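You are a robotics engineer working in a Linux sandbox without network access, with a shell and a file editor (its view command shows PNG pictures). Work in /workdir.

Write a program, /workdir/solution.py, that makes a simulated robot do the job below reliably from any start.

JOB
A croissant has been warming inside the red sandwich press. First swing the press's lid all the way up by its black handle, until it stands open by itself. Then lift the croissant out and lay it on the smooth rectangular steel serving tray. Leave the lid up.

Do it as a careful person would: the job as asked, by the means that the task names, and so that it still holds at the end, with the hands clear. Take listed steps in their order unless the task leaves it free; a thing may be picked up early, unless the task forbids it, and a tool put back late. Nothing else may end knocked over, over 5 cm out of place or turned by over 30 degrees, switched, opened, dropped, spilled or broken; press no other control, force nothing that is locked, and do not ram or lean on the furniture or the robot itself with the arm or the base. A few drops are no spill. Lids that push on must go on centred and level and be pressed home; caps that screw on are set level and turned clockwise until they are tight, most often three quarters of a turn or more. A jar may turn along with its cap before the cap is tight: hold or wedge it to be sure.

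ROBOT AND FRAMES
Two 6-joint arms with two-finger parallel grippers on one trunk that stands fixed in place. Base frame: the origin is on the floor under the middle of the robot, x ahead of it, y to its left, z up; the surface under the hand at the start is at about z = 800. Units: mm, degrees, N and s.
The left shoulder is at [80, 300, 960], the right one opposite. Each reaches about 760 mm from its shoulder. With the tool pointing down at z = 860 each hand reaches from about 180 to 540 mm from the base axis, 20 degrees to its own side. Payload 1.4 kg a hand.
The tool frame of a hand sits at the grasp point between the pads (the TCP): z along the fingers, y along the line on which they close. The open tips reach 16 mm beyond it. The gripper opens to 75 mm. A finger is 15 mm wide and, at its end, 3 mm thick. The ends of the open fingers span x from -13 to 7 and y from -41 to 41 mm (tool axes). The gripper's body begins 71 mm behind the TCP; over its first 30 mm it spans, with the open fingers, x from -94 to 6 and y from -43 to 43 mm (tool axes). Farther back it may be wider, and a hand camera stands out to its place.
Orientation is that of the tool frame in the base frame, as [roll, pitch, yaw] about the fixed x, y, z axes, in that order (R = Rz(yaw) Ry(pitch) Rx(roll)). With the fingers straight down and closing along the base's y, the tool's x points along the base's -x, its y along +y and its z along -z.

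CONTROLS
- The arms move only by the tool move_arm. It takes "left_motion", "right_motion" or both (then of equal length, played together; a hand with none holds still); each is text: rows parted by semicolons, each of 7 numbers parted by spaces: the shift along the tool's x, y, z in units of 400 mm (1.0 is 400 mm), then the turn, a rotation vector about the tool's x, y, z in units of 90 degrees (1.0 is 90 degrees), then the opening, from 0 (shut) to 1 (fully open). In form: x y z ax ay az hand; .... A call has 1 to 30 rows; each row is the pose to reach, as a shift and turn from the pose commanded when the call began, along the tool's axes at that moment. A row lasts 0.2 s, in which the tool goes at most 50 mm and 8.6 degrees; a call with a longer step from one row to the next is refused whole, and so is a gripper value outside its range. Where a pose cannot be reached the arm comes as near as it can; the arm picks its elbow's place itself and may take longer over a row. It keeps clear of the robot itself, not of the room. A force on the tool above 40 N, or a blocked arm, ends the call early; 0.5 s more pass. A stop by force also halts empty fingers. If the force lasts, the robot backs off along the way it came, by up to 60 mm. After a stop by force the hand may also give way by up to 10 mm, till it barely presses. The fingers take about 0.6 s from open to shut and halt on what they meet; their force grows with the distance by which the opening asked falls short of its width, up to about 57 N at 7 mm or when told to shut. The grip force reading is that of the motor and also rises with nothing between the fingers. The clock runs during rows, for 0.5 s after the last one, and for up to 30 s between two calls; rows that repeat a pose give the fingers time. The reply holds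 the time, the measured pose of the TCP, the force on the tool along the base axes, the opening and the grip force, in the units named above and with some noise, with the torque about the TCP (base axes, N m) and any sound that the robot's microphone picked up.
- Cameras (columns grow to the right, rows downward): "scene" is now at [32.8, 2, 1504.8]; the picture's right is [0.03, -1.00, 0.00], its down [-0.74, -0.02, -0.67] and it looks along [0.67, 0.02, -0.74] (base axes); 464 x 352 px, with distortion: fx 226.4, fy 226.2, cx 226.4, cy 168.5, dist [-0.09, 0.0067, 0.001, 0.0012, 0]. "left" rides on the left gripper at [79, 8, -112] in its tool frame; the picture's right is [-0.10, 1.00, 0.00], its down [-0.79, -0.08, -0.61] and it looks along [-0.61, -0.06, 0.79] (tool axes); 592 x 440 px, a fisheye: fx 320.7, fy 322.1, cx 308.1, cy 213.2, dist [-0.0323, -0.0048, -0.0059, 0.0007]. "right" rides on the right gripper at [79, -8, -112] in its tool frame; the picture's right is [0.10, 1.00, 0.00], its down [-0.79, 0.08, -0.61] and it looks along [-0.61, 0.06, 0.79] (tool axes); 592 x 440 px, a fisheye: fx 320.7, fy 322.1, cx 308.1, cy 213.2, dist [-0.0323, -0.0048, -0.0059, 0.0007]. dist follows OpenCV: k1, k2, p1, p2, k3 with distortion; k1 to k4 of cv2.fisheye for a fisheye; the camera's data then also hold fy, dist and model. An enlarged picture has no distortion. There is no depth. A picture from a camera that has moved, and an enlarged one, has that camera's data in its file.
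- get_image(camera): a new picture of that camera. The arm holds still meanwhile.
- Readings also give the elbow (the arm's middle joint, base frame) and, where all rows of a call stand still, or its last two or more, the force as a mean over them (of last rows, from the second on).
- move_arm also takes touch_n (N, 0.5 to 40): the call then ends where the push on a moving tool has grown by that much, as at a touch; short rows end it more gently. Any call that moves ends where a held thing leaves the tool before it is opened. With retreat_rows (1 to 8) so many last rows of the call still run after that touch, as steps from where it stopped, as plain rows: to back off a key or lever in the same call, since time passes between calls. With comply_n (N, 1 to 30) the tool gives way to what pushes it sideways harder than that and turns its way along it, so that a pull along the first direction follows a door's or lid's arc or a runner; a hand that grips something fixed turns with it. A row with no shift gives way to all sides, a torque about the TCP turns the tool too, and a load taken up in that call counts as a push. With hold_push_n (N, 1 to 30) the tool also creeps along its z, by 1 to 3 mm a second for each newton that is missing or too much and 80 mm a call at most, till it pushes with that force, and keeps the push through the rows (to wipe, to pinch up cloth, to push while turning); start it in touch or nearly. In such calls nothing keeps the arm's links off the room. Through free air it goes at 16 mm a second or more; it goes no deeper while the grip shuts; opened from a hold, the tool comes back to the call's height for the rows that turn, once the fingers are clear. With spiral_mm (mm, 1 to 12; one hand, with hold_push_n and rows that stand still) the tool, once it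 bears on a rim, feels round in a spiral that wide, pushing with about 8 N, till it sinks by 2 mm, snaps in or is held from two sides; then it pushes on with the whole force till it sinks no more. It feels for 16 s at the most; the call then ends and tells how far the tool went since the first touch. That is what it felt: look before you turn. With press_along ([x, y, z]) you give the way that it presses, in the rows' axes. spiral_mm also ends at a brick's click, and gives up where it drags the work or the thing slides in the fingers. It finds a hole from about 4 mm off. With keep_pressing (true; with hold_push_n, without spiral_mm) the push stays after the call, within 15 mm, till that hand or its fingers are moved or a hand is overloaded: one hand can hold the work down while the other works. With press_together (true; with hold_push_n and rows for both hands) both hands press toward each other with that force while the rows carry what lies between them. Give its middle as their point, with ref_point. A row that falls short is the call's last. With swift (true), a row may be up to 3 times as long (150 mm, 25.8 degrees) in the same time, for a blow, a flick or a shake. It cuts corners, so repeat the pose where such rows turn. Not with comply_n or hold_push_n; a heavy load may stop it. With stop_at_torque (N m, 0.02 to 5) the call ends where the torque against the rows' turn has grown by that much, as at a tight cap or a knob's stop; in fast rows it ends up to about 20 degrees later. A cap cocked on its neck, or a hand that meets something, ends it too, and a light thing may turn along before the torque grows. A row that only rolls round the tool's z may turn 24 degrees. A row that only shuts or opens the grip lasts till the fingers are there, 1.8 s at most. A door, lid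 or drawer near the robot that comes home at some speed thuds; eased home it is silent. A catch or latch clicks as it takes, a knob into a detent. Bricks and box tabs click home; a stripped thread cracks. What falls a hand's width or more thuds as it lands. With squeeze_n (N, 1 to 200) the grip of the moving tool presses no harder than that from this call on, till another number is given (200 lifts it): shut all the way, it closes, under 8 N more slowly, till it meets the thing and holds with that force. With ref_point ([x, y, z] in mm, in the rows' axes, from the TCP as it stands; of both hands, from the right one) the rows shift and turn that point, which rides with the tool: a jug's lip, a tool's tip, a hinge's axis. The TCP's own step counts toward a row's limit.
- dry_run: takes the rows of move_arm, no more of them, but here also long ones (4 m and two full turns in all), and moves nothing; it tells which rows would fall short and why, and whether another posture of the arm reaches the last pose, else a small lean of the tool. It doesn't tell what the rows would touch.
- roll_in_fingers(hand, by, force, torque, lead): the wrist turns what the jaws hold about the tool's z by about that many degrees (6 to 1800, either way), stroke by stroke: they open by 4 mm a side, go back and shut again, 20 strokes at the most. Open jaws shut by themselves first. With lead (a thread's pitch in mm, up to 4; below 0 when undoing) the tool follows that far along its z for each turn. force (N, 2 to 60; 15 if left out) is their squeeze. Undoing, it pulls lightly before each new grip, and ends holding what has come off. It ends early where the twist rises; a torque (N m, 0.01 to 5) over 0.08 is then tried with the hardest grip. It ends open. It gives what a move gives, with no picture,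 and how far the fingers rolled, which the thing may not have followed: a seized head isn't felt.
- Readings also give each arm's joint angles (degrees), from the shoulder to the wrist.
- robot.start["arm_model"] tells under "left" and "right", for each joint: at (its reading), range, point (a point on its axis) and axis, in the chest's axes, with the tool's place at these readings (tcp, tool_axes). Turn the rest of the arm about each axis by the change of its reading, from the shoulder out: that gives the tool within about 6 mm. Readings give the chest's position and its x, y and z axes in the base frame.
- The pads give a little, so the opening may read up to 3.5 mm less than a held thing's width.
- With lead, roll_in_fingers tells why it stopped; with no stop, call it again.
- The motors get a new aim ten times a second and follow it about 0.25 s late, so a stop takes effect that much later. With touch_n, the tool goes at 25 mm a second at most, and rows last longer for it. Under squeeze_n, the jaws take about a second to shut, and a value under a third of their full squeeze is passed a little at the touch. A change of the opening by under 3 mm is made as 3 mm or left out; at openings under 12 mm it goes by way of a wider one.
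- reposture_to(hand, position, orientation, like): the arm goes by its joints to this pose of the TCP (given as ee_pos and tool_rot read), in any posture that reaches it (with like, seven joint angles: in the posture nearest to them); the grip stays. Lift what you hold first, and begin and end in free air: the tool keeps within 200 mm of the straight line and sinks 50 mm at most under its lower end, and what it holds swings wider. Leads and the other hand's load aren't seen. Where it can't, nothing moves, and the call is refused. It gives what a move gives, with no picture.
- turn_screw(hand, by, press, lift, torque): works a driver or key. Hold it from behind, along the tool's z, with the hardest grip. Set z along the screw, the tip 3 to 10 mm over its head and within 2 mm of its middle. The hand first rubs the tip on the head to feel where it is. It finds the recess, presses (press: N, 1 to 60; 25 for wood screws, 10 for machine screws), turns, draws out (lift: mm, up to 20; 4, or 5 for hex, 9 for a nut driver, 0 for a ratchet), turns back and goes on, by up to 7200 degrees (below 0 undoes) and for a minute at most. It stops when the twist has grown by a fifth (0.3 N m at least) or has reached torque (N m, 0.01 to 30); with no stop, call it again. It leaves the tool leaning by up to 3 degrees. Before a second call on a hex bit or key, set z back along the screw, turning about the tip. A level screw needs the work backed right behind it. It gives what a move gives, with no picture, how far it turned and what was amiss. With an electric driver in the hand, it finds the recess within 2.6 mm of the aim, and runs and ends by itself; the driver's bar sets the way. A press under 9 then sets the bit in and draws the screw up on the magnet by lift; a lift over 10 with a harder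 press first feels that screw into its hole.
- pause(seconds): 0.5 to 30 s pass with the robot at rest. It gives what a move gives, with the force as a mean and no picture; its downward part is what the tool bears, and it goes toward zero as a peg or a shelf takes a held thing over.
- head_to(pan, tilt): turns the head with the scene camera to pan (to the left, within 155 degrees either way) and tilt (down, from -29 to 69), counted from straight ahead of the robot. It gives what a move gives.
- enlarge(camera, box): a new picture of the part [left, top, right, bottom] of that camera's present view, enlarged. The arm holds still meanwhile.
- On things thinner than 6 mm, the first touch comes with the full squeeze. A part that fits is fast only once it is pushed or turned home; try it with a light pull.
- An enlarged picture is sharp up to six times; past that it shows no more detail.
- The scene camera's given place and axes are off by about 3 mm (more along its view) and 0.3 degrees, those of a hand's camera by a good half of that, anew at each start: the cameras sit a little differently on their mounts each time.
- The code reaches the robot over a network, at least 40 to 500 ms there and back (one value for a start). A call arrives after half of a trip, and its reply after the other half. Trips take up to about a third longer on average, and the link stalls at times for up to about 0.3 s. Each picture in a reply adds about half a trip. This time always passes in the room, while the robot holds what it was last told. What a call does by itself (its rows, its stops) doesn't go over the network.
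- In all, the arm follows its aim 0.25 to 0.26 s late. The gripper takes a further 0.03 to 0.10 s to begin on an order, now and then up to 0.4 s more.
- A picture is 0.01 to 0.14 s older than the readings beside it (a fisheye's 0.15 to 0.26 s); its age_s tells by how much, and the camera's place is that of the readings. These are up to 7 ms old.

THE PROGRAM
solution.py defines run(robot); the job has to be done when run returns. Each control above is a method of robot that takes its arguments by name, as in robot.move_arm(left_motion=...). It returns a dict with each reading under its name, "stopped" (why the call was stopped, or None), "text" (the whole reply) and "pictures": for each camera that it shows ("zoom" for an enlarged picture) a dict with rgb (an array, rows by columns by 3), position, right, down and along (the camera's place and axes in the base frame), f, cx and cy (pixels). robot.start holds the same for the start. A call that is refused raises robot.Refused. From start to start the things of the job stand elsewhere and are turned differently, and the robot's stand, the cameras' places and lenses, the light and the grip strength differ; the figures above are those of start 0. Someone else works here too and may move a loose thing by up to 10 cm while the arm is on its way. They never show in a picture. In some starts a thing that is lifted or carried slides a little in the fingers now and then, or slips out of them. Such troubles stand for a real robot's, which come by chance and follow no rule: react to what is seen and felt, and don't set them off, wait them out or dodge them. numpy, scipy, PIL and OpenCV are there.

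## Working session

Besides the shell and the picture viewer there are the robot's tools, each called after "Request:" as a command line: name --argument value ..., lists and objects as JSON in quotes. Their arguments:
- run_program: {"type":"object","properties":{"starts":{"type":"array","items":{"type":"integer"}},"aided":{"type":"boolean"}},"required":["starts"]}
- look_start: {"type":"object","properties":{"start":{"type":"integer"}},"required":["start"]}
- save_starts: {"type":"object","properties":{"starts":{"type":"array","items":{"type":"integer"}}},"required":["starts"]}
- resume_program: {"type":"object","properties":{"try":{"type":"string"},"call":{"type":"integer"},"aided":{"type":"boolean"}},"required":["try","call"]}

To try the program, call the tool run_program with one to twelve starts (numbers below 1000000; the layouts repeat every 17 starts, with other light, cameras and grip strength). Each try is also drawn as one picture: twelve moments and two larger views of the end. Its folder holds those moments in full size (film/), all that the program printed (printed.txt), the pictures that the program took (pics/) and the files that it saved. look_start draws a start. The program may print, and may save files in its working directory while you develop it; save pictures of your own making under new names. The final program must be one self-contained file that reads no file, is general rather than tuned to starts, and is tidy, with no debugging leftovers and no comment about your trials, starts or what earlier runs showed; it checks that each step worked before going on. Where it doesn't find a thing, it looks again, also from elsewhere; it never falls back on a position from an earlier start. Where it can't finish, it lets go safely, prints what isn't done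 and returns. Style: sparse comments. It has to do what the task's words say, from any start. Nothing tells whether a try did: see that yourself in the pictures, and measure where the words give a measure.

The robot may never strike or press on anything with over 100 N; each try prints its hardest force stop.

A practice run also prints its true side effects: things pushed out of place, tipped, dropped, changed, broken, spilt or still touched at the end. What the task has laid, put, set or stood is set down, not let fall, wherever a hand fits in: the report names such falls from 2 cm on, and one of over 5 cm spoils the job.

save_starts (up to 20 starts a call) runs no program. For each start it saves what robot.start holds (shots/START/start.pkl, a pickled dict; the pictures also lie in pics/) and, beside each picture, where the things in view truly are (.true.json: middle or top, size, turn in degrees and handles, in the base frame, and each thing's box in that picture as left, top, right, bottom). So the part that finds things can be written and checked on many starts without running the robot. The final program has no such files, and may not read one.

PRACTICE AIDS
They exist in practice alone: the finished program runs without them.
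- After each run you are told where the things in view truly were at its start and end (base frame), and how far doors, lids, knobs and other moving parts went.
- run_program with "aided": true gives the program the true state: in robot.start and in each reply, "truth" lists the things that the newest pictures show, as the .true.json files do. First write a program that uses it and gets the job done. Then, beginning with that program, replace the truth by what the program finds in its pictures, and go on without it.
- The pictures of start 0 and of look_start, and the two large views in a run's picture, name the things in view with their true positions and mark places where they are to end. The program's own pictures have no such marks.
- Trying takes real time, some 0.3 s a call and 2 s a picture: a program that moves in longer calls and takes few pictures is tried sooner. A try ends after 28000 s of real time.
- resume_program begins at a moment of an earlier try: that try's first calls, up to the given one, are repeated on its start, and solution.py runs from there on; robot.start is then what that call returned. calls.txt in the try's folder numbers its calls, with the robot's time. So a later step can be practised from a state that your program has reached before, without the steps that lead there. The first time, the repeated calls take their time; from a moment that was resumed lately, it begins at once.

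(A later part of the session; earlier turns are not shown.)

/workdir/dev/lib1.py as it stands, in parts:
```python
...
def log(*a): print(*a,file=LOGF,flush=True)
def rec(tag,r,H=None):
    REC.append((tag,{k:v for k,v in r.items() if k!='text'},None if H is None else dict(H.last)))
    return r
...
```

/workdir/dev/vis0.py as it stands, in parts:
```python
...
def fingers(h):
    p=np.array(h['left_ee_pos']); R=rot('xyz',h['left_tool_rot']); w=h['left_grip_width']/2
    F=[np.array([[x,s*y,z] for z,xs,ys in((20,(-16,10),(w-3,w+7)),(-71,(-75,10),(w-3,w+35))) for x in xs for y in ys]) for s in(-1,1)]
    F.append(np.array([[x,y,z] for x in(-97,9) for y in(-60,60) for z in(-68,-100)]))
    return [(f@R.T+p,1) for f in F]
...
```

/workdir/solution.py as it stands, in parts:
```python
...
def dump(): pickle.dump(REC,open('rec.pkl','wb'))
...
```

View /workdir/dev/m0.png

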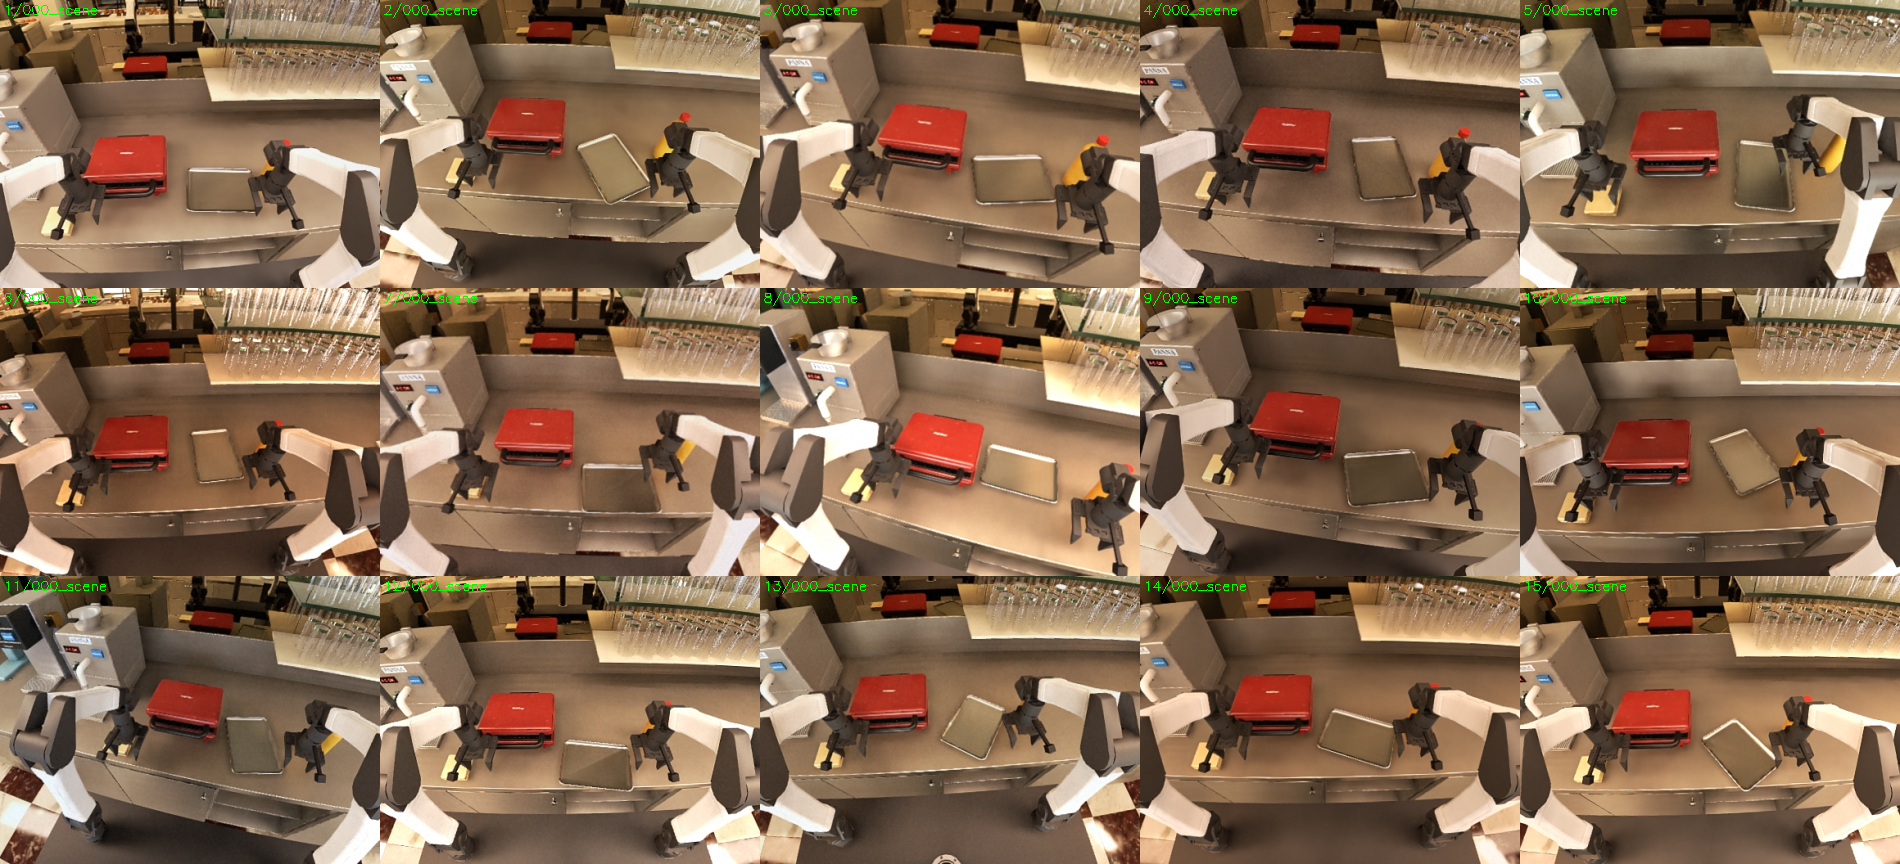

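```bash
cd /workdir; cat > dev/p1.py <<'E'
"""Opens the sandwich press by its handle and lays the croissant on the serving tray."""
import copy

import cv2
import numpy as np
from scipy.spatial.transform import Rotation

UP = np.array([0., 0., 1.])
COUNTER_Z, PLATE_Z, HINGE_Z = 800., 855., 871.
LID_SHUT, LID_OPEN, LID_STANDS = 4., 100., 89.
TRAY_HALF = np.array([100., 140.])
REACH_MARGIN = 14.


class Trouble(Exception):
    """A step did not work out."""


# ---------------------------------------------------------------- geometry

def rot(axes, degrees):
    return Rotation.from_euler(axes, degrees, degrees=True).as_matrix()


def turn(vector):
    return Rotation.from_rotvec(vector, degrees=True).as_matrix()


def turn_of(matrix):
    return Rotation.from_matrix(matrix).as_rotvec(degrees=True)


def length(vector):
    return float(np.linalg.norm(vector))


def tool(pitch, yaw=0., roll=0.):
    """Tool orientation; pitch 0 points ahead, 90 straight down."""
    return rot('z', yaw) @ rot('y', pitch - 90) @ np.diag([-1., 1., -1.]) @ rot('z', roll)


def slack(shoulder, p, R):
    """Room left to full stretch or to a joint limit, in mm; negative out of reach."""
    upper, fore, link = 264., 252.3, 74.
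    wrist = p + R @ [-44., 0., -166.3] - shoulder
    radius = length(wrist[:2])
    out = np.array([wrist[0], wrist[1], 0.]) / radius
    across = np.cross(UP, out)
    z = R[:, 2]
    dip = (np.arctan2(z @ out, z[2]) + .8) % (2 * np.pi) - .8
    r, h = radius - 20 - link * np.sin(dip), wrist[2] - link * np.cos(dip)
    span = np.hypot(r, h)

    def corner(a, b, opposite):
        return np.degrees(np.arccos(np.clip((a * a + b * b - opposite ** 2) / (2 * a * b), -1, 1)))

    lift = np.degrees(np.arctan2(r, h)) - corner(upper, span, fore)
    elbow = 193.8 - corner(upper, fore, span)
    bend = np.degrees(dip) - lift - elbow
    swing = np.degrees(np.arcsin(np.clip(z @ across, -1, 1)))
    x = np.cross(across, out * np.sin(dip) + UP * np.cos(dip))
    roll = np.degrees(np.arctan2(np.cross(x, R[:, 0]) @ z, x @ R[:, 0]))
    joints = min(lift + 88, 118 - lift, 175 - elbow, 88 - abs(bend), 88 - abs(swing), 118 - abs(roll))
    return min(upper + fore - span, 2 * joints)


# ---------------------------------------------------------------- shapes, as lists of convex point sets

def ball(middle, radius):
    k = np.arange(80) + .5
    z = 1 - k / 40
    r = np.sqrt(1 - z * z)
    return np.add(middle, 1.015 * np.c_[r * np.cos(2.39996 * k), r * np.sin(2.39996 * k), z] * radius)


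def rod(a, b, radius):
    return np.vstack([ball(a, radius), ball(b, radius)])


def block(xs, ys, zs):
    return np.array([[x, y, z] for x in xs for y in ys for z in zs], float)


def rounded(xs, half_y, zs, corner, top, bottom):
    a = np.radians(np.linspace(0, 90, 4))
    rings = [(zs[1] - top + top * np.sin(t), top * (1 - np.cos(t))) for t in a]
    rings += [(zs[0] + bottom - bottom * np.sin(t), bottom * (1 - np.cos(t))) for t in a]
    return np.array([[x + sx * (corner - inset) * np.cos(t), sy * (half_y - corner + (corner - inset) * np.sin(t)), z]
                     for z, inset in rings for x, sx in ((xs[0] + corner, -1), (xs[1] - corner, 1))
                     for sy in (-1, 1) for t in a])


class Press:
    """The press's pose and look. Its frame sits in the hinge, x pointing away from the handle."""
    BAR = np.array([-301., 0., 14.5])
    BODY = rounded((-247.5, -18.3), 148.7, (-59.4, -23.7), 16.7, 16.7, 13.3)
    SWITCH = block((-260, -248), (-117, -103), (-54, -33))
    PLATE = rounded((-234.9, -24.3), 136.5, (-23.7, -21.6), 8, 1, .1)
    COVER = rounded((-246.7, -20.6), 148.3, (6.2, 43.1), 19.8, 12.9, 13.9)
    TOP_PLATE = rounded((-232.5, -24.2), 135.4, (-3.4, 6.2), 8, .1, 1)
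    LOOP = [(-256, -106), (-278, -106), (-294, -98), (-301, -81), (-301, 81), (-294, 98), (-278, 106), (-256, 106)]
    HANDLE = [rod((*a, 14.5), (*b, 14.5), 9.5) for a, b in zip(LOOP, LOOP[1:])]

    def __init__(self, x, y, yaw, lid):
        self.state = np.array([x, y, yaw, lid], float)
        self.hinge, self.yaw, self.lid = np.array([x, y, HINGE_Z]), yaw, lid
        self.axes = rot('z', yaw)

    def place(self, points, lid=0.):
        return self.hinge + np.asarray(points, float) @ (self.axes @ rot('y', lid)).T

    def local(self, point):
        return (point - self.hinge) @ self.axes

    def bar(self, lid, side=0.):
        return self.place(self.BAR + [0, side, 0], lid)

    def lid_for(self, bar):
        x, _, z = self.local(bar)
        return np.degrees(np.arctan2(z, -x) - np.arctan2(self.BAR[2], -self.BAR[0]))

    def parts(self, eye):
        """Parts from far to near, each with 1 if it is red."""
        base = [(self.place(p), red) for p, red in ((self.BODY, 1), (self.SWITCH, 1), (self.PLATE, 0))]
        lid = [(self.COVER, 1)] + [(p, 0) for p in self.HANDLE]
        from_above = self.local(eye) @ rot('y', self.lid)[:, 2] > 0
        lid.insert(0 if from_above else len(lid), (self.TOP_PLATE, 0))
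        axes = self.axes @ rot('y', self.lid)
        return base + [(self.hinge + p @ axes.T, red) for p, red in lid]

    def solid(self):
        return [(p, 1) for p, _ in self.parts(self.hinge)]


# ---------------------------------------------------------------- pictures

class View:
    """A picture without distortion, with its camera and the mask of its usable pixels."""

    def __init__(self, picture):
        self.at = np.array(picture['position'], float)
        self.axes = np.array([picture[k] for k in ('right', 'down', 'along')], float).T
        self.f, self.centre = picture['f'], np.array([picture['cx'], picture['cy']])
        self.rgb = np.ascontiguousarray(picture['rgb'])
        self.valid = np.ones(self.rgb.shape[:2], np.float32)
        if picture.get('model') == 'fisheye':
            self.f, self.centre = 260., np.array([259.5, 219.5])
            flat = np.array([[self.f, 0, self.centre[0]], [0, self.f, self.centre[1]], [0, 0, 1]])
            maps = cv2.fisheye.initUndistortRectifyMap(lens(picture), np.array(picture['dist'], float), np.eye(3),
                                                       flat, (520, 360), cv2.CV_32FC1)
            self.rgb = cv2.remap(self.rgb, *maps, cv2.INTER_LINEAR)
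            self.valid = np.floor(cv2.remap(self.valid, *maps, cv2.INTER_LINEAR) + .01)

    def project(self, points):
        d = (np.atleast_2d(points) - self.at) @ self.axes
        return self.centre + self.f * d[:, :2] / d[:, 2:]

    def on_level(self, pixels, z):
        rays = np.c_[(np.atleast_2d(pixels) - self.centre) / self.f, np.ones(len(np.atleast_2d(pixels)))] @ self.axes.T
        return self.at + rays * ((z - self.at[2]) / np.minimum(rays[:, 2:], -1e-3))

    def paint(self, parts):
        image = np.zeros(self.valid.shape, np.uint8)
        for points, value in parts:
            points = points[(points - self.at) @ self.axes[:, 2] > 8]
            if len(points) > 2:
                outline = cv2.convexHull(np.clip(self.project(points) * 16, -1e5, 1e5).round().astype(np.int32))
                cv2.fillConvexPoly(image, outline, 255 * value, cv2.LINE_AA, 4)
        return image.astype(np.float32) / 255

    def hide(self, parts):
        self.valid = self.valid * (self.paint(parts) < .5)
        return self

    def moved(self, shift, twist, about):
        view = copy.copy(self)
        view.at, view.axes = about + twist @ (self.at - about) + shift, twist @ self.axes
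        return view

    def channels(self):
        return cv2.split(cv2.GaussianBlur(self.rgb.astype(np.float32), (0, 0), .7))

    def red(self):
        r, g, _ = self.channels()
        excess = r - 1.5 * g
        strong = excess[(excess > 10) & (r > 2.2 * g)]
        full = np.percentile(strong, 60) if len(strong) > 50 else 100.
        return np.clip((excess / full - .1) / .3, 0, 1)


def lens(picture):
    return np.array([[picture['f'], 0, picture['cx']], [0, picture.get('fy', picture['f']), picture['cy']], [0, 0, 1.]])


def soften(image, blur):
    k = max(2, int(blur))
    return cv2.GaussianBlur(cv2.resize(image, None, fx=1 / k, fy=1 / k, interpolation=cv2.INTER_AREA), (0, 0), blur / k)


def fit(draw, seen, valid, start, steps, spread, blurs, prior=None):
    """Gauss-Newton fit, coarse to fine, of the mask draw(x) to the seen one. Returns x and the misfit."""
    x = np.array(start, float)
    prior = x.copy() if prior is None else prior
    hold = np.diag(1 / np.square(np.array(spread, float)))
    for blur in blurs:
        def residual(y):
            return soften((draw(y) - seen) * valid, blur).ravel()

        r = residual(x)
        deltas = np.diag(np.multiply(steps, max(1, blur / 4)))
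        J = np.array([(residual(x + d) - residual(x - d)) / (2 * d.sum()) for d in deltas])
        weighted = J * (6 / (1 + (r / .3) ** 2))
        x = x - np.linalg.solve(weighted @ J.T + hold, weighted @ r + hold @ (x - prior))
    return x, float(np.square((draw(x) - seen) * valid).sum())


def overlap(drawn, seen, valid, near=12):
    """Intersection over union, counting only what is seen close to the drawn shape."""
    around = cv2.dilate(drawn, np.ones((2 * near + 1,) * 2)) * valid
    return float((np.minimum(drawn, seen) * around).sum() / ((np.maximum(drawn, seen) * around).sum() + 100))


def match_press(view, guesses):
    seen = view.red()

    def draw(x):
        return view.paint(Press(*x).parts(view.at))

    steps, spread = (1.5, 1.5, .5, .5), (80, 80, 15, 20)
    rough = [fit(draw, seen, view.valid, g, steps, spread, (24, 24, 16, 10, 6)) for g in guesses]
    x, _ = fit(draw, seen, view.valid, min(rough, key=lambda r: r[1])[0], steps, spread, (6, 4, 4, 2, 2, 2))
    return Press(*x), overlap(draw(x), seen, view.valid)


def match_hand(view, arm, parts, seen, spread, blurs):
    """How far the hand truly is from its reading, judged by a known thing in its camera's picture."""
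    def draw(x):
        return view.moved(x[:3], turn(x[3:]), arm.p).paint(parts)

    start = np.r_[arm.shift, turn_of(arm.twist)]
    x, _ = fit(draw, seen, view.valid, start, (1, 1, 1, .3, .3, .3), spread, blurs)
    return x[:3], turn(x[3:]), overlap(draw(x), seen, view.valid)


def match_tray(view):
    """The tray's middle, its yaw and how clear its rim is, from a top view at the rim's height."""
    size, scale, middle = 440, 2.5, np.array([470., -130.])
    half = np.round((TRAY_HALF - 3) / scale).astype(int)
    grey = np.log(cv2.cvtColor(view.rgb, cv2.COLOR_RGB2GRAY).astype(np.float32) + 20)
    corners = np.float32([[0, 0], [size, 0], [size, size], [0, size]])
    best = (None, 0., 0.)
    for yaw in np.arange(0., 180., 2.):
        def floor(cells):
            return middle + (np.asarray(cells) - size / 2) * scale @ rot('z', yaw)[:2, :2].T

        warp = cv2.getPerspectiveTransform(corners, np.float32(view.project(np.c_[floor(corners), [COUNTER_Z + 12] * 4])))
        flags = cv2.INTER_LINEAR | cv2.WARP_INVERSE_MAP
        top = cv2.GaussianBlur(cv2.warpPerspective(grey, warp, (size, size), flags=flags), (0, 0), .7)
        known = cv2.erode(cv2.warpPerspective(view.valid, warp, (size, size), flags=flags), np.ones((5, 5)))
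        slopes = [np.abs(cv2.Sobel(top, cv2.CV_32F, 1 - k, k, scale=1 / 8)) for k in (0, 1)]
        sides = []
        for k in (0, 1):
            edge = np.clip((slopes[k] - 1.5 * slopes[1 - k]) / .06, 0, 1) * known
            window = (3, 2 * half[1] - 11) if k == 0 else (2 * half[0] - 11, 3)
            share = cv2.blur(known, window)
            strength = (cv2.blur(edge, window) + .03) / (share + .15)
            sides += [np.roll(strength, s * half[k], axis=1 - k) for s in (-1, 1)]
        score = np.prod(sides, axis=0) ** .25
        row, column = np.unravel_index(np.argmax(score), score.shape)
        if score[row, column] > best[2]:
            best = (floor([column, row]), yaw, float(score[row, column]))
    return best


# ---------------------------------------------------------------- arms

class Arm:
    """One arm: its reading (p, R), its command (aim_p, aim_R) and the true hand's offset (shift, twist)."""

    def __init__(self, robot, side):
        self.robot, self.side = robot, side
        self.sign = 1 if side == 'left' else -1
        self.shoulder = np.array([60., 300. * self.sign, 960.])
        self.shift, self.twist = np.zeros(3), np.eye(3)
        self.read(robot.start)
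        self.aim_p, self.aim_R = self.p, self.R
        self.opening = self.width / 75

    def read(self, reply):
        self.p = np.array(reply[self.side + '_ee_pos'], float)
        self.R = rot('xyz', reply[self.side + '_tool_rot'])
        self.width = reply[self.side + '_grip_width']
        self.elbow = np.array(reply[self.side + '_elbow'], float)

    def slack(self, p, R):
        return slack(self.shoulder, np.asarray(p, float), R)

    def as_read(self, p, R):
        return p - self.shift, self.twist.T @ R

    def move(self, poses=(), opening=None, step=35., angle=7., hold=0, **options):
        """Commands straight lines through the poses. False if the robot stopped early."""
        if opening is not None:
            self.opening = opening
        rows, (p0, R0) = [], (self.aim_p, self.aim_R)
        for p, R in poses:
            p, v = np.array(p, float), turn_of(R0.T @ R)
            n = int(np.ceil(max(1, length(p - p0) / step, length(v) / angle)))
            rows += [(p0 + (p - p0) * k / n, R0 @ turn(v * k / n)) for k in range(1, n + 1)]
            p0, R0 = p, R
        rows += [(p0, R0)] * hold
        for first in range(0, len(rows), 30):
            part = rows[first:first + 30]
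            numbers = [(*(p - self.aim_p) @ self.aim_R / 400, *turn_of(self.aim_R.T @ R) / 90,
                        np.clip(self.opening, 0, 1)) for p, R in part]
            text = ';'.join(' '.join('%.5f' % x for x in row) for row in numbers)
            reply = self.robot.move_arm(**{self.side + '_motion': text}, **options)
            self.read(reply)
            self.aim_p, self.aim_R = (self.p, self.R) if reply['stopped'] else part[-1]
            if reply['stopped']:
                return False
        return True

    def travel(self, poses, **options):
        """A move through free air, where command and reading have to agree."""
        self.resync()
        done = self.move(poses, **options)
        self.resync()
        return done

    def resync(self):
        if length(self.aim_p - self.p) > 22 or length(turn_of(self.aim_R.T @ self.R)) > 4:
            self.aim_p, self.aim_R = self.p, self.R

    def steer(self, p, R, tolerance=3., tries=3, **options):
        """Brings the reading to a pose by leading the soft joints by their lag."""
        for _ in range(tries):
            if not self.move([(p + self.aim_p - self.p, self.aim_R @ self.R.T @ R)], **options):
                return False
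            if length(p - self.p) < tolerance:
                break
        return True

    def outline(self):
        def at(x, z):
            return self.p + self.R @ [x, 0, z]

        rods = [(self.shoulder, self.elbow, 60), (self.elbow, at(-44, -230), 80), (at(-44, -230), at(-44, -100), 80),
                (at(-44, -90), at(0, -10), 60), (at(-44, -140), at(85, -120), 40)]
        return [(rod(*r), 1) for r in rods]

    def look(self):
        view = View(self.robot.get_image(camera=self.side)['pictures'][self.side])
        w = self.width / 2
        own = [np.vstack([block((-16, 10), (s * (w - 2), s * (w + 7)), [20]),
                          block((-75, 10), (s * (w - 2), s * (w + 35)), [-71])]) for s in (-1, 1)]
        own.append(block((-97, 9), (-60, 60), (-68, -100)))
        return view.hide([(self.p + p @ self.R.T, 1) for p in own])
E
cat > dev/t1.py <<'E'
import sys; sys.path.insert(0,'/workdir/dev')
from p1 import *
import pickle,json,time
np.set_printoptions(precision=1,suppress=True,linewidth=200)
class FR:
    def __init__(s,st): s.start=st
def undist(pic):
    K=lens(pic); rgb=cv2.undistort(pic['rgb'],K,np.array(pic['dist'])); return dict({k:v for k,v in pic.items() if k not in('dist','model')},rgb=rgb)
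if __name__=='__main__':
  for s in range(17):
    T={t['name']:t for t in json.load(open(f'/workdir/shots/{s}/pics/000_scene.true.json'))['things']}
    st=pickle.load(open(f'/workdir/shots/{s}/start.pkl','rb')); v=View(undist(st['pictures']['scene']))
    for side in('left','right'): v.hide(Arm(FR(st),side).outline())
    p=T['sandwich press plate']['pivot']; v.hide(Press(p[0],p[1],0,4).solid())
    t0=time.time(); c,yaw,sc=match_tray(v); t=T['serving tray']
    print(s,c-t['centre'][:2],(yaw-t['yaw']+90)%180-90,round(sc,2),round(time.time()-t0,2))
  for run in ['005_start0','005_start11','006_start8','006_start10','006_start16']:
    R=pickle.load(open(f'/workdir/runs/{run}/rec.pkl','rb')); T={t['name']:t for t in R[0][1]['truth']}
    for tag,r,h in R:
        if tag.startswith('tray'):
            v=View(r['pictures']['zoom'])
            for side in('left','right'): v.hide(Arm(FR(h),side).outline())
            p=T['sandwich press plate']['pivot']; v.hide(Press(p[0],p[1],0,4).solid())
            c,yaw,sc=match_tray(v); t=T['serving tray']; print(run,tag,c-t['centre'][:2],(yaw-t['yaw']+90)%180-90,round(sc,2))
        if tag in('press0','press1','lid0','lid1','lid2'):
            v=View(r['pictures']['zoom'])
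            for side in('left','right'): v.hide(Arm(FR(h),side).outline())
            t={t['name']:t for t in r['truth']}.get('sandwich press plate',T['sandwich press plate']); p=t['pivot']; t0=time.time()
            P,q=match_press(v,[(p[0]+20,p[1]-20,5,a) for a in (4,85)]); print(run,tag,P.state-[p[0],p[1],0,t['now']],round(q,2),round(time.time()-t0,2))
E
python dev/t1.py
```

```text
0 [ 1.5 -4.2] 2.0 0.69 0.34
1 [ 8.7 -0.7] 1.0 0.5 0.31
2 [10.1 -3.1] 2.0 0.72 0.3
3 [13.5 -4.1] 1.0 0.55 0.31
4 [-6.3  2.5] 1.0 0.66 0.38
5 [ 2.7 20.3] -1.0 0.57 0.36
6 [ 2.  -3.2] -2.0 0.5 0.37
7 [ 2.5 -1.5] -1.0 0.64 0.34
8 [ 5.7 -2.7] 1.0 0.66 0.34
9 [ 0.8 11.7] -1.0 0.57 0.35
10 [ 9.7 -2.6] 2.0 0.56 0.34
11 [7.8 0.7] 0.0 0.54 0.33
12 [1.3 1.9] -1.0 0.56 0.34
13 [ 4.9 -1.9] 1.0 0.65 0.32
14 [0.2 5.1] -2.0 0.61 0.35
15 [2.4 2.6] 0.0 0.79 0.4
16 [4.3 9.1] -1.0 0.57 0.43
005_start0 press0 [-4.9  1.   0.  -0. ] 0.96 0.09
005_start0 tray0 [-11.8   8.4] 0.0 0.79
005_start0 press1 [-5.  1.  0.  0.] 0.96 0.08
005_start0 lid0 [-5.2  1.7 -0.1 -0.7] 0.8 0.08
005_start0 lid1 [-5.1  1.6 -0.1 -0.5] 0.8 0.08
005_start0 lid2 [-5.2  1.3 -0.2 -0.2] 0.84 0.08
005_start0 tray1 [-11.8   8.4] 0.0 0.48
005_start0 tray2 [-10.3   6.4] 0.0 0.8
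005_start11 press0 [ 3.3  4.8  0.  -0.1] 0.95 0.08
005_start11 tray0 [ 6.4 -4.7] 0.0 0.7
005_start11 press1 [ 3.5  4.2 -0.2 -0.1] 0.95 0.08
005_start11 lid0 [ 3.4  4.6 -0.3  0.2] 0.87 0.07
005_start11 lid1 [ 3.5  4.5 -0.3  0.7] 0.87 0.08
005_start11 lid2 [ 3.6  4.7 -0.2  0.7] 0.88 0.08
005_start11 tray1 [ 3.9 -5.2] 0.0 0.44
005_start11 tray2 [4.3 5.1] 0.0 0.69
006_start8 press0 [ 0.2 -1.   0.2  0.1] 0.92 0.08
006_start8 tray0 [3.6 9.8] 1.0 0.76
006_start8 press1 [-0.1 -1.1  0.1  0.2] 0.92 0.08
006_start10 press0 [ 1.8 -0.9 -0.2 -0. ] 0.95 0.08
006_start10 tray0 [ 0.8 -0.2] 0.0 0.71
006_start10 press1 [ 1.7 -0.7 -0.1 -0. ] 0.95 0.08
006_start16 press0 [ 1.2 -1.4 -0.1 -0.2] 0.95 0.08
006_start16 tray0 [4.3 9.1] -1.0 0.8
006_start16 press1 [ 1.2 -1.6 -0.2 -0.1] 0.95 0.08
```

```bash
cd /workdir; cat > dev/t2.py <<'E'
import sys; sys.path.insert(0,'/workdir/dev')
from t1 import *
import p1,inspect
src=inspect.getsource(p1.match_tray)
items=[]
for s in range(17):
    T={t['name']:t for t in json.load(open(f'/workdir/shots/{s}/pics/000_scene.true.json'))['things']}
    st=pickle.load(open(f'/workdir/shots/{s}/start.pkl','rb')); v=View(undist(st['pictures']['scene']))
    for side in('left','right'): v.hide(Arm(FR(st),side).outline())
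    p=T['sandwich press plate']['pivot']; v.hide(Press(p[0],p[1],0,4).solid()); items.append((v,T['serving tray'],np.zeros(2)))
for run in ['005_start0','005_start11','006_start8','006_start10','006_start16']:
    R=pickle.load(open(f'/workdir/runs/{run}/rec.pkl','rb')); T={t['name']:t for t in R[0][1]['truth']}
    for tag,r,h in R:
        if tag.startswith('tray'):
            v=View(r['pictures']['zoom'])
            for side in('left','right'): v.hide(Arm(FR(h),side).outline())
            p=T['sandwich press plate']['pivot']; v.hide(Press(p[0],p[1],0,4).solid()); items.append((v,T['serving tray'],np.zeros(2)))
for wd,ins,z in[(5,5,10),(7,5,10),(5,5,8),(7,7,9)]:
    s2=src.replace('(3, 2 *',f'({wd}, 2 *').replace('11, 3)',f'11, {wd})').replace('TRAY_HALF - 3',f'TRAY_HALF - {ins}').replace('COUNTER_Z + 12',f'COUNTER_Z + {z}')
    ns=dict(vars(p1)); exec(s2,ns); E=[];N=[]
    for v,t,_ in items:
        c,yaw,sc=ns['match_tray'](v); E.append([*(c-t['centre'][:2]),(yaw-t['yaw']+90)%180-90,sc*100])
    for v,t,_ in items[:17:2]:
        w=copy.copy(v); w.hide([(block((-115,115),(-155,155),(0,14))@rot('z',t['yaw']).T+[*t['centre'][:2],800],1)]); N.append(ns['match_tray'](w)[2]*100)
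    E=np.array(E); print(wd,ins,z,'mean',E.mean(0),'sd',E.std(0),'max',abs(E).max(0),'min',E[:,3].min().round(),'none',np.array(N)); print(E[17:].T)
E
python dev/t2.py
```

```text
5 5 10 mean [ 2.1  3.9  0.3 60.9] sd [ 7.3  6.4  1.3 10.5] max [12.8 17.4  3.  81.7] min 40.0 none [31.1 29.7 28.3 28.3 33.5 28.5 32.1 28.5 29.8]
[[-0.2 -6.3 -1.4 -8.8  0.3 -6.4  5.9  9.2  6.1]
 [ 1.6  9.5  3.1 11.2 16.  11.8  2.3 -7.6  3.8]
 [ 0.   0.   2.   2.   2.   2.   1.   0.  -1. ]
 [81.7 47.5 79.8 64.2 40.5 65.8 69.4 71.3 73.2]]
7 5 10 mean [ 0.6  3.3 -0.1 58.1] sd [ 5.   3.9  1.2 10.4] max [11.9 14.8  3.  79.1] min 39.0 none [29.2 27.7 27.7 27.7 31.  28.1 31.8 28.  28. ]
[[-2.2 -2.2 -5.2 -4.4 -4.6 -6.5  3.4  4.   3.6]
 [ 0.1  0.1 -0.1  4.5 14.8  7.9  2.4 -1.6  4.2]
 [ 0.   0.   2.  -2.   2.   0.   1.   0.  -1. ]
 [78.6 46.9 79.1 64.1 39.2 64.1 67.2 66.8 71.7]]
5 5 8 mean [ 3.4  2.9 -0.2 61. ] sd [ 7.2  5.9  1.1 10.3] max [12.9 14.4  3.  81.3] min 40.0 none [30.8 29.9 28.3 28.3 33.4 28.5 31.8 28.3 29.4]
[[ 1.4 -6.3 -0.2 -5.1 -0.2 -4.6  8.6 11.5  6.5]
 [-0.3  9.5  1.6 13.3 14.4 10.9  7.2 -6.7  1.2]
 [ 0.   0.   0.   0.   0.   0.   1.   0.   1. ]
 [80.3 48.8 81.3 66.  40.4 67.4 68.5 69.2 71.7]]
7 7 9 mean [-2.   2.9  0.1 58.5] sd [4.3 5.1 1.1 9.9] max [ 8.7 14.8  3.  80.2] min 39.0 none [28.9 28.1 27.7 27.8 30.9 28.1 31.8 27.9 28.5]
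[[-4.1 -8.7 -4.1  1.8 -4.6 -3.4 -6.6  4.5  0.8]
 [-1.4  4.5 -1.4  4.6 14.8 10.   2.7 -9.5  2. ]
 [ 0.   0.   0.   0.   2.   2.   1.   0.  -1. ]
 [79.8 47.  80.2 63.  38.8 62.7 68.5 63.  66.8]]
```

```bash
cd /workdir; python - <<'E'
s=open('dev/p1.py').read()
s=s.replace('(3, 2 *','(7, 2 *').replace('11, 3)','11, 7)').replace('TRAY_HALF - 3','TRAY_HALF - 5').replace('COUNTER_Z + 12','COUNTER_Z + 10')
open('dev/p1.py','w').write(s)
E
cat > dev/p2.py <<'E'


# ---------------------------------------------------------------- the job

class Job:
    GRIP_SIDE = 40.

    def __init__(self, robot):
        self.robot = robot
        self.left, self.right = Arm(robot, 'left'), Arm(robot, 'right')
        self.scene = robot.start['pictures']['scene']
        self.press = None
        self.tray = None

    # looking

    def face(self, pan, tilt):
        self.robot.head_to(pan=pan, tilt=tilt)
        self.scene = self.robot.get_image(camera='scene')['pictures']['scene']

    def zoom(self, points=None):
        """The scene camera's view of the given points, or all of it, without the arms."""
        size = np.array(self.scene['rgb'].shape[1::-1])
        box = [0, 0, *(size - 1)]
        if points is not None:
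            seen = (points - self.scene['position']) @ np.array([self.scene[k] for k in ('right', 'down', 'along')]).T
            pixels = cv2.projectPoints(seen, np.zeros(3), np.zeros(3), lens(self.scene), np.array(self.scene['dist']))[0][:, 0]
            box = [*np.clip(pixels.min(0), 0, size - 60), *np.clip(pixels.max(0), 60, size - 1)]
        view = View(self.robot.enlarge(camera='scene', box=[int(b) for b in box])['pictures']['zoom'])
        return view.hide(self.left.outline() + self.right.outline())

    def search(self, what, find):
        """Tries a finder, then again with the head turned."""
        for head in (None, (0, 49), (22, 52), (-22, 52), (0, 62), (0, 49)):
            if head:
                self.face(*head)
            found = find()
            if found is not None:
                return found
        raise Trouble('I cannot find the ' + what)

    def track_press(self, near, lids):
        """Fits the press around an earlier estimate; None if it does not match there."""
        top = 330 if max(lids) > 20 else 60
        view = self.zoom(near.place(block((-350, 70), (-210, 210), (-70, top))))
        press, match = match_press(view, [(*near.state[:3], lid) for lid in lids])
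        return press if match > .55 and -3 < press.lid < 108 else None

    def spot_press(self):
        view = self.zoom()
        seen = view.red()
        view.hide([(block((810, 3000), (-2000, 2000), (800, 1500)), 1)])
        guesses = []
        for lid in (LID_SHUT, LID_OPEN):
            def misfit(x):
                drawn = view.paint(Press(*x).parts(view.at))
                return np.square(soften((drawn - seen) * view.valid, 4)).sum()

            guesses.append(min(((x, y, 0, lid) for x in range(560, 820, 35) for y in range(-250, 400, 35)), key=misfit))
        press, _ = match_press(view, guesses)
        return self.track_press(press, [press.lid])

    def see_press(self, *lids):
        press = self.track_press(self.press, lids or [self.press.lid]) if self.press else None
        self.press = press or self.search('sandwich press', self.spot_press)
        return self.press

    # moving

    def park(self, arm):
        if arm is self.left:
            pose = ([230, 380, 960], tool(85, 20))
            via = [([min(arm.p[0], 300), arm.p[1], max(arm.p[2] + 30, 950)], arm.aim_R)]
        else:
            pose = ([160, -440, 930], tool(90, -55))
            via = [([230, -300, 930], tool(90))]
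        if length(arm.p - pose[0]) > 40:
            arm.travel(via + [pose])

    # the lid

    def handle_pose(self, lid):
        """The hand's true pose with the handle's bar between its fingers."""
        pitch = np.interp(lid, [0, 50, 70, 85, 100], [30, 30, 18, 0, -16])
        R = tool(pitch, self.press.yaw, -90)
        return self.press.bar(lid, self.GRIP_SIDE) + np.interp(lid, [40, 80], [14, 22]) * R[:, 2], R

    def felt_lid(self):
        arm, lid = self.left, self.press.lid
        for _ in range(3):
            depth = np.interp(lid, [40, 80], [14, 22])
            lid = self.press.lid_for(arm.p + arm.shift - depth * (arm.twist @ arm.R)[:, 2])
        return lid

    def take_handle(self):
        arm = self.left
        arm.shift, arm.twist = np.zeros(3), np.eye(3)
        for _ in range(5):
            before = self.press
            p, R = self.handle_pose(before.lid)
            arm.travel([arm.as_read(p - 84 * R[:, 2] + 30 * UP, R)], opening=.7)
            if length(self.see_press().bar(0) - before.bar(0)) > 12:
                continue
            view = arm.look()
            shift, twist, match = match_hand(view, arm, self.press.parts(view.at), view.red(), (20, 20, 20, 5, 5, 5),
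                                             (24, 24, 24, 16, 16, 10, 10, 6, 4, 4, 2, 2))
            if match < .7 or length(shift) > 70 or length(turn_of(twist)) > 12:
                continue
            change = length(shift - arm.shift)
            arm.shift, arm.twist = shift, twist
            if change < 7:
                break
        else:
            raise Trouble('I cannot line the hand up with the handle')
        p, R = arm.as_read(*self.handle_pose(self.press.lid))
        arm.steer(p - 50 * R[:, 2], R, tolerance=4, tries=2, step=20)
        arm.steer(p, R, tolerance=4, tries=2, step=15)
        arm.move(opening=0, hold=2, squeeze_n=20)
        return self.holds_handle()

    def holds_handle(self):
        return 12 < self.left.width < 30

    def swing(self, goal):
        """Moves the held lid along its arc until the hand reads the goal angle."""
        arm, stalled = self.left, 0
        for _ in range(40):
            now = self.felt_lid()
            if abs(goal - now) < 1.2 or not self.holds_handle() or stalled > 6:
                break
            lid = now + np.clip(goal - now, -9, 9)
            p, R = arm.as_read(*self.handle_pose(lid))
            along = self.press.bar(now + .5) - self.press.bar(now - .5)
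            along /= length(along)
            lead = arm.aim_p - arm.p
            keep = np.interp(now, [45, 75], [.75, 0])
            lead = keep * lead + (np.interp(now, [45, 75], [.75, .6]) - keep) * (lead @ along) * along
            arm.move([(p + lead, turn(keep * turn_of(arm.aim_R @ arm.R.T)) @ R)], step=15, angle=3)
            stalled = stalled + 1 if abs(self.felt_lid() - now) < 1 else 0

    def raise_lid(self):
        arm = self.left
        self.swing(80)
        for _ in range(5):
            if not self.holds_handle():
                return False
            felt = self.felt_lid()
            lid = self.see_press(felt - 10, felt + 5).lid
            arm.shift = arm.shift + self.press.bar(lid) - self.press.bar(self.felt_lid())
            goal = min(lid + 12, 97.5)
            while goal > lid and arm.slack(*arm.as_read(*self.handle_pose(goal))) < 8:
                goal -= .5
            if goal < lid + 2:
                break
            self.swing(goal)
        return self.press.lid >= LID_STANDS

    def open_lid(self):
        arm = self.left
        if not self.take_handle() or not self.raise_lid():
            raise Trouble('lid')
        arm.move(opening=.65, hold=4)
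        self.see_press(85, LID_OPEN)
        arm.move([(arm.aim_p - 85 * arm.aim_R[:, 2], arm.aim_R)], step=25)
        arm.travel([([330, 330, 1020], tool(60, -30)), ([260, 340, 980], tool(65, -30))], opening=1)
        self.see_press(LID_SHUT, LID_OPEN)

    def start(self):
        self.park(self.right)
        self.park(self.left)
        self.face(0, 49)
        self.see_press()
E
cat > dev/hooks.py <<'E'


import pickle, inspect, traceback
np.set_printoptions(precision=1,suppress=True,linewidth=250)
LOGF=open('log.txt','w'); REC=[]; STATE={}
def log(*a): print(*a,file=LOGF,flush=True)
def tru(name):
    return STATE.get('truth',{}).get(name)
class Spy:
    def __init__(s,robot):
        s.r=robot; s.start=robot.start; s.Refused=robot.Refused; s.note('start',robot.start)
    def note(s,tag,r):
        if 'left_ee_pos' in r: STATE['h']={k:v for k,v in r.items() if k not in('pictures','text','truth','arm_model')}
        if r.get('pictures'):
            T={t['name']:t for t in r.get('truth',[])}; STATE.setdefault('truth',{}).update(T)
            J=STATE.get('job')
            REC.append((tag,{k:v for k,v in r.items() if k in('pictures','truth')},dict(STATE['h'],press=J and J.press and J.press.state,est=J and {a.side:(a.shift,a.twist) for a in(J.left,J.right)})))
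            if T: log('  pic',len(REC)-1,tag,*[(k[-9:],t.get('pivot',t['centre']),t.get('now',t.get('yaw',''))) for k,t in T.items() if k in('sandwich press plate','wholemeal croissant','serving tray')])
            else: log('  pic',len(REC)-1,tag)
    def __getattr__(s,name):
        def call(**kw):
            r=getattr(s.r,name)(**kw)
            fs=[f.function for f in inspect.stack(0)[1:6] if f.function not in('zoom','look','run','run0','move','<lambda>','<listcomp>')]
            s.note('.'.join(fs[:2][::-1]),r); STATE['last']=r; STATE['tag']='.'.join(fs[:2][::-1]); return r
        return call
_move=Arm.move
def move(s,*a,**k):
    ok=_move(s,*a,**k); r=STATE['last']; n=s.side
    ex=[l for l in r['text'].split('\n') if not l.startswith(('left_','right_','time','chest','head','left joints','right joints'))]
    log(n[0],STATE['tag'],'t%.0f'%r['time'],'p',s.p,'lead',s.aim_p-s.p,turn_of(s.aim_R@s.R.T),'F',np.array(r[n+'_contact_force']).round(),'w',s.width,'sl %.0f'%s.slack(s.aim_p,s.aim_R),r['stopped'] or '',ex or '')
    return ok
Arm.move=move
def spy(name,fmt):
    f=globals()[name]
    def g(*a,**k):
        r=f(*a,**k); log('   ',name,*fmt(r)); return r
    globals()[name]=g
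spy('match_press',lambda r:(r[0].state,round(r[1],2)))
spy('match_hand',lambda r:(r[0],turn_of(r[1]),round(r[2],2)))
spy('match_tray',lambda r:(r[0],r[1],round(r[2],2)))
if 'match_croissant' in globals(): spy('match_croissant',lambda r:(r[0].state if r[0] else None,round(r[1],2)))
_init=Job.__init__
def init(s,*a): _init(s,*a); STATE['job']=s
Job.__init__=init
_trouble=Trouble.__init__
def trouble(s,*a): log('TROUBLE',*a); _trouble(s,*a)
Trouble.__init__=trouble
run0=run
def run(robot):
    try: run0(Spy(robot))
    except Exception: log(traceback.format_exc()); print(traceback.format_exc()[-600:])
    finally: pickle.dump(REC,open('rec.pkl','wb'))
E
cat > dev/e5.py <<'E'


def run(robot):
    J=Job(robot); J.start(); J.open_lid(); L=J.left
    J.zoom(J.press.place(block((-260,0),(-160,160),(-30,30))))
    cr=tru('wholemeal croissant'); c=np.array(cr['centre'],float); g=np.array([c[0]+3,c[1],876.])
    J.zoom(c+block((-70,70),(-90,90),(-20,20)))
    L.shift,L.twist=np.zeros(3),np.eye(3)
    def best(p,yaw):
        C=[(a*a*.4+b*b,rot('z',yaw)@rot('y',-b)@rot('x',-a)@tool(90,-90)) for a in range(0,40,3) for b in range(0,40,2)]
        return min(((k,R) for k,R in C if L.slack(p,R)>14),key=lambda t:t[0])[1]
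    R=best(g+[0,0,70],0); log('R',R[:,2]*100)
    L.travel([(g+[-120,40,130],R),(g+[0,0,125],best(g+[0,0,125],0))],opening=1); L.look()
    for d,yaw in[((0,0,95),0),((0,-25,75),0),((-40,20,85),25),((-20,0,85),-25)]:
        L.steer(g+d,best(g+d,yaw),tries=1); L.look()
    L.travel([(g+[-120,40,130],R),([260,340,980],tool(65,-30))])
    J.zoom(block((330,650),(-420,50),(800,815)))
E
cat dev/p1.py dev/p2.py dev/e5.py dev/hooks.py > solution.py; python -c "import ast;ast.parse(open('solution.py').read())"
```

```text
(no output)
```

Request:
run_program --starts '[10,2]' --aided true

```text
start 10: the program ran to its end; ended at 59 s after 53 calls; force stops 0; side effects: none; picture: runs/007_start10/film.png
truly, at the start (base frame, mm): sandwich press plate middle [545.0, 190.0, 903.0], turned to 4.3 degrees (shut 0.0, open 100.0); wholemeal croissant middle [517.0, 190.0, 869.0]; serving tray middle [539.0, -169.0, 807.0], turned -68.0 degrees; ham and cheese sandwich middle [340.0, 430.0, 815.0]; syrup bottle middle [470.0, -370.0, 920.0], turned -180.0 degrees; sandwich press switch middle [429.0, 80.0, 828.0], turned to -7.0 degrees (shut -7.0, open 7.0); sandwich press middle [566.0, 190.0, 834.0], turned -90.0 degrees; cream key middle [565.0, 565.0, 1085.0], slid to -0.0 (shut 0.0, open 4.0)
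truly, at the end (base frame, mm): sandwich press plate middle [729.0, 190.0, 1006.0], turned to 100.0 degrees (shut 0.0, open 100.0); wholemeal croissant middle [519.0, 190.0, 873.0]; serving tray middle [539.0, -169.0, 807.0], turned -68.0 degrees; ham and cheese sandwich middle [340.0, 430.0, 815.0]; syrup bottle middle [470.0, -370.0, 920.0], turned -180.0 degrees; sandwich press switch middle [429.0, 80.0, 828.0], turned to -7.0 degrees (shut -7.0, open 7.0); sandwich press middle [566.0, 190.0, 834.0], turned -90.0 degrees; cream key middle [565.0, 565.0, 1085.0], slid to -0.0 (shut 0.0, open 4.0)
truly, parts that move: sandwich press plate turns from 0 (shut) to 100 (open) degrees: 4.3 at the start, 4.3 to 100 on the way, 100 at the end; sandwich press switch turns from -7 (shut) to 7 (open) degrees: -7 at the start, -7 to -7 on the way, -7 at the end; cream key slides from 0 (shut) to 4 (open) mm: -0 at the start, -0 to -0 on the way, -0 at the end; cream well lid turns from 0 (shut) to 88 (open) degrees: -0 at the start, -0 to -0 on the way, -0 at the end

start 2: the program ran to its end; ended at 57 s after 53 calls; force stops 0; side effects: none; picture: runs/007_start2/film.png
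truly, at the start (base frame, mm): sandwich press plate middle [595.0, 190.0, 903.0], turned to 4.3 degrees (shut 0.0, open 100.0); wholemeal croissant middle [567.0, 190.0, 869.0]; serving tray middle [455.0, -155.0, 807.0], turned 116.0 degrees; ham and cheese sandwich middle [390.0, 430.0, 815.0]; syrup bottle middle [520.0, -370.0, 920.0], turned -180.0 degrees; sandwich press switch middle [479.0, 80.0, 828.0], turned to -7.0 degrees (shut -7.0, open 7.0); sandwich press middle [616.0, 190.0, 834.0], turned -90.0 degrees
truly, at the end (base frame, mm): sandwich press plate middle [779.0, 190.0, 1006.0], turned to 100.0 degrees (shut 0.0, open 100.0); wholemeal croissant middle [569.0, 190.0, 874.0]; serving tray middle [455.0, -155.0, 807.0], turned 116.0 degrees; ham and cheese sandwich middle [390.0, 430.0, 815.0]; sandwich press switch middle [479.0, 80.0, 828.0], turned to -7.0 degrees (shut -7.0, open 7.0); syrup bottle middle [520.0, -370.0, 920.0], turned -180.0 degrees; sandwich press middle [616.0, 190.0, 834.0], turned -90.0 degrees; cream key middle [615.0, 565.0, 1085.0], slid to -0.0 (shut 0.0, open 4.0)
truly, parts that move: sandwich press plate turns from 0 (shut) to 100 (open) degrees: 4.3 at the start, 4.3 to 100 on the way, 100 at the end; sandwich press switch turns from -7 (shut) to 7 (open) degrees: -7 at the start, -7 to -7 on the way, -7 at the end; cream key slides from 0 (shut) to 4 (open) mm: -0 at the start, -0 to -0 on the way, -0 at the end; cream well lid turns from 0 (shut) to 88 (open) degrees: -0 at the start, -0 to -0 on the way, -0 at the end
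```

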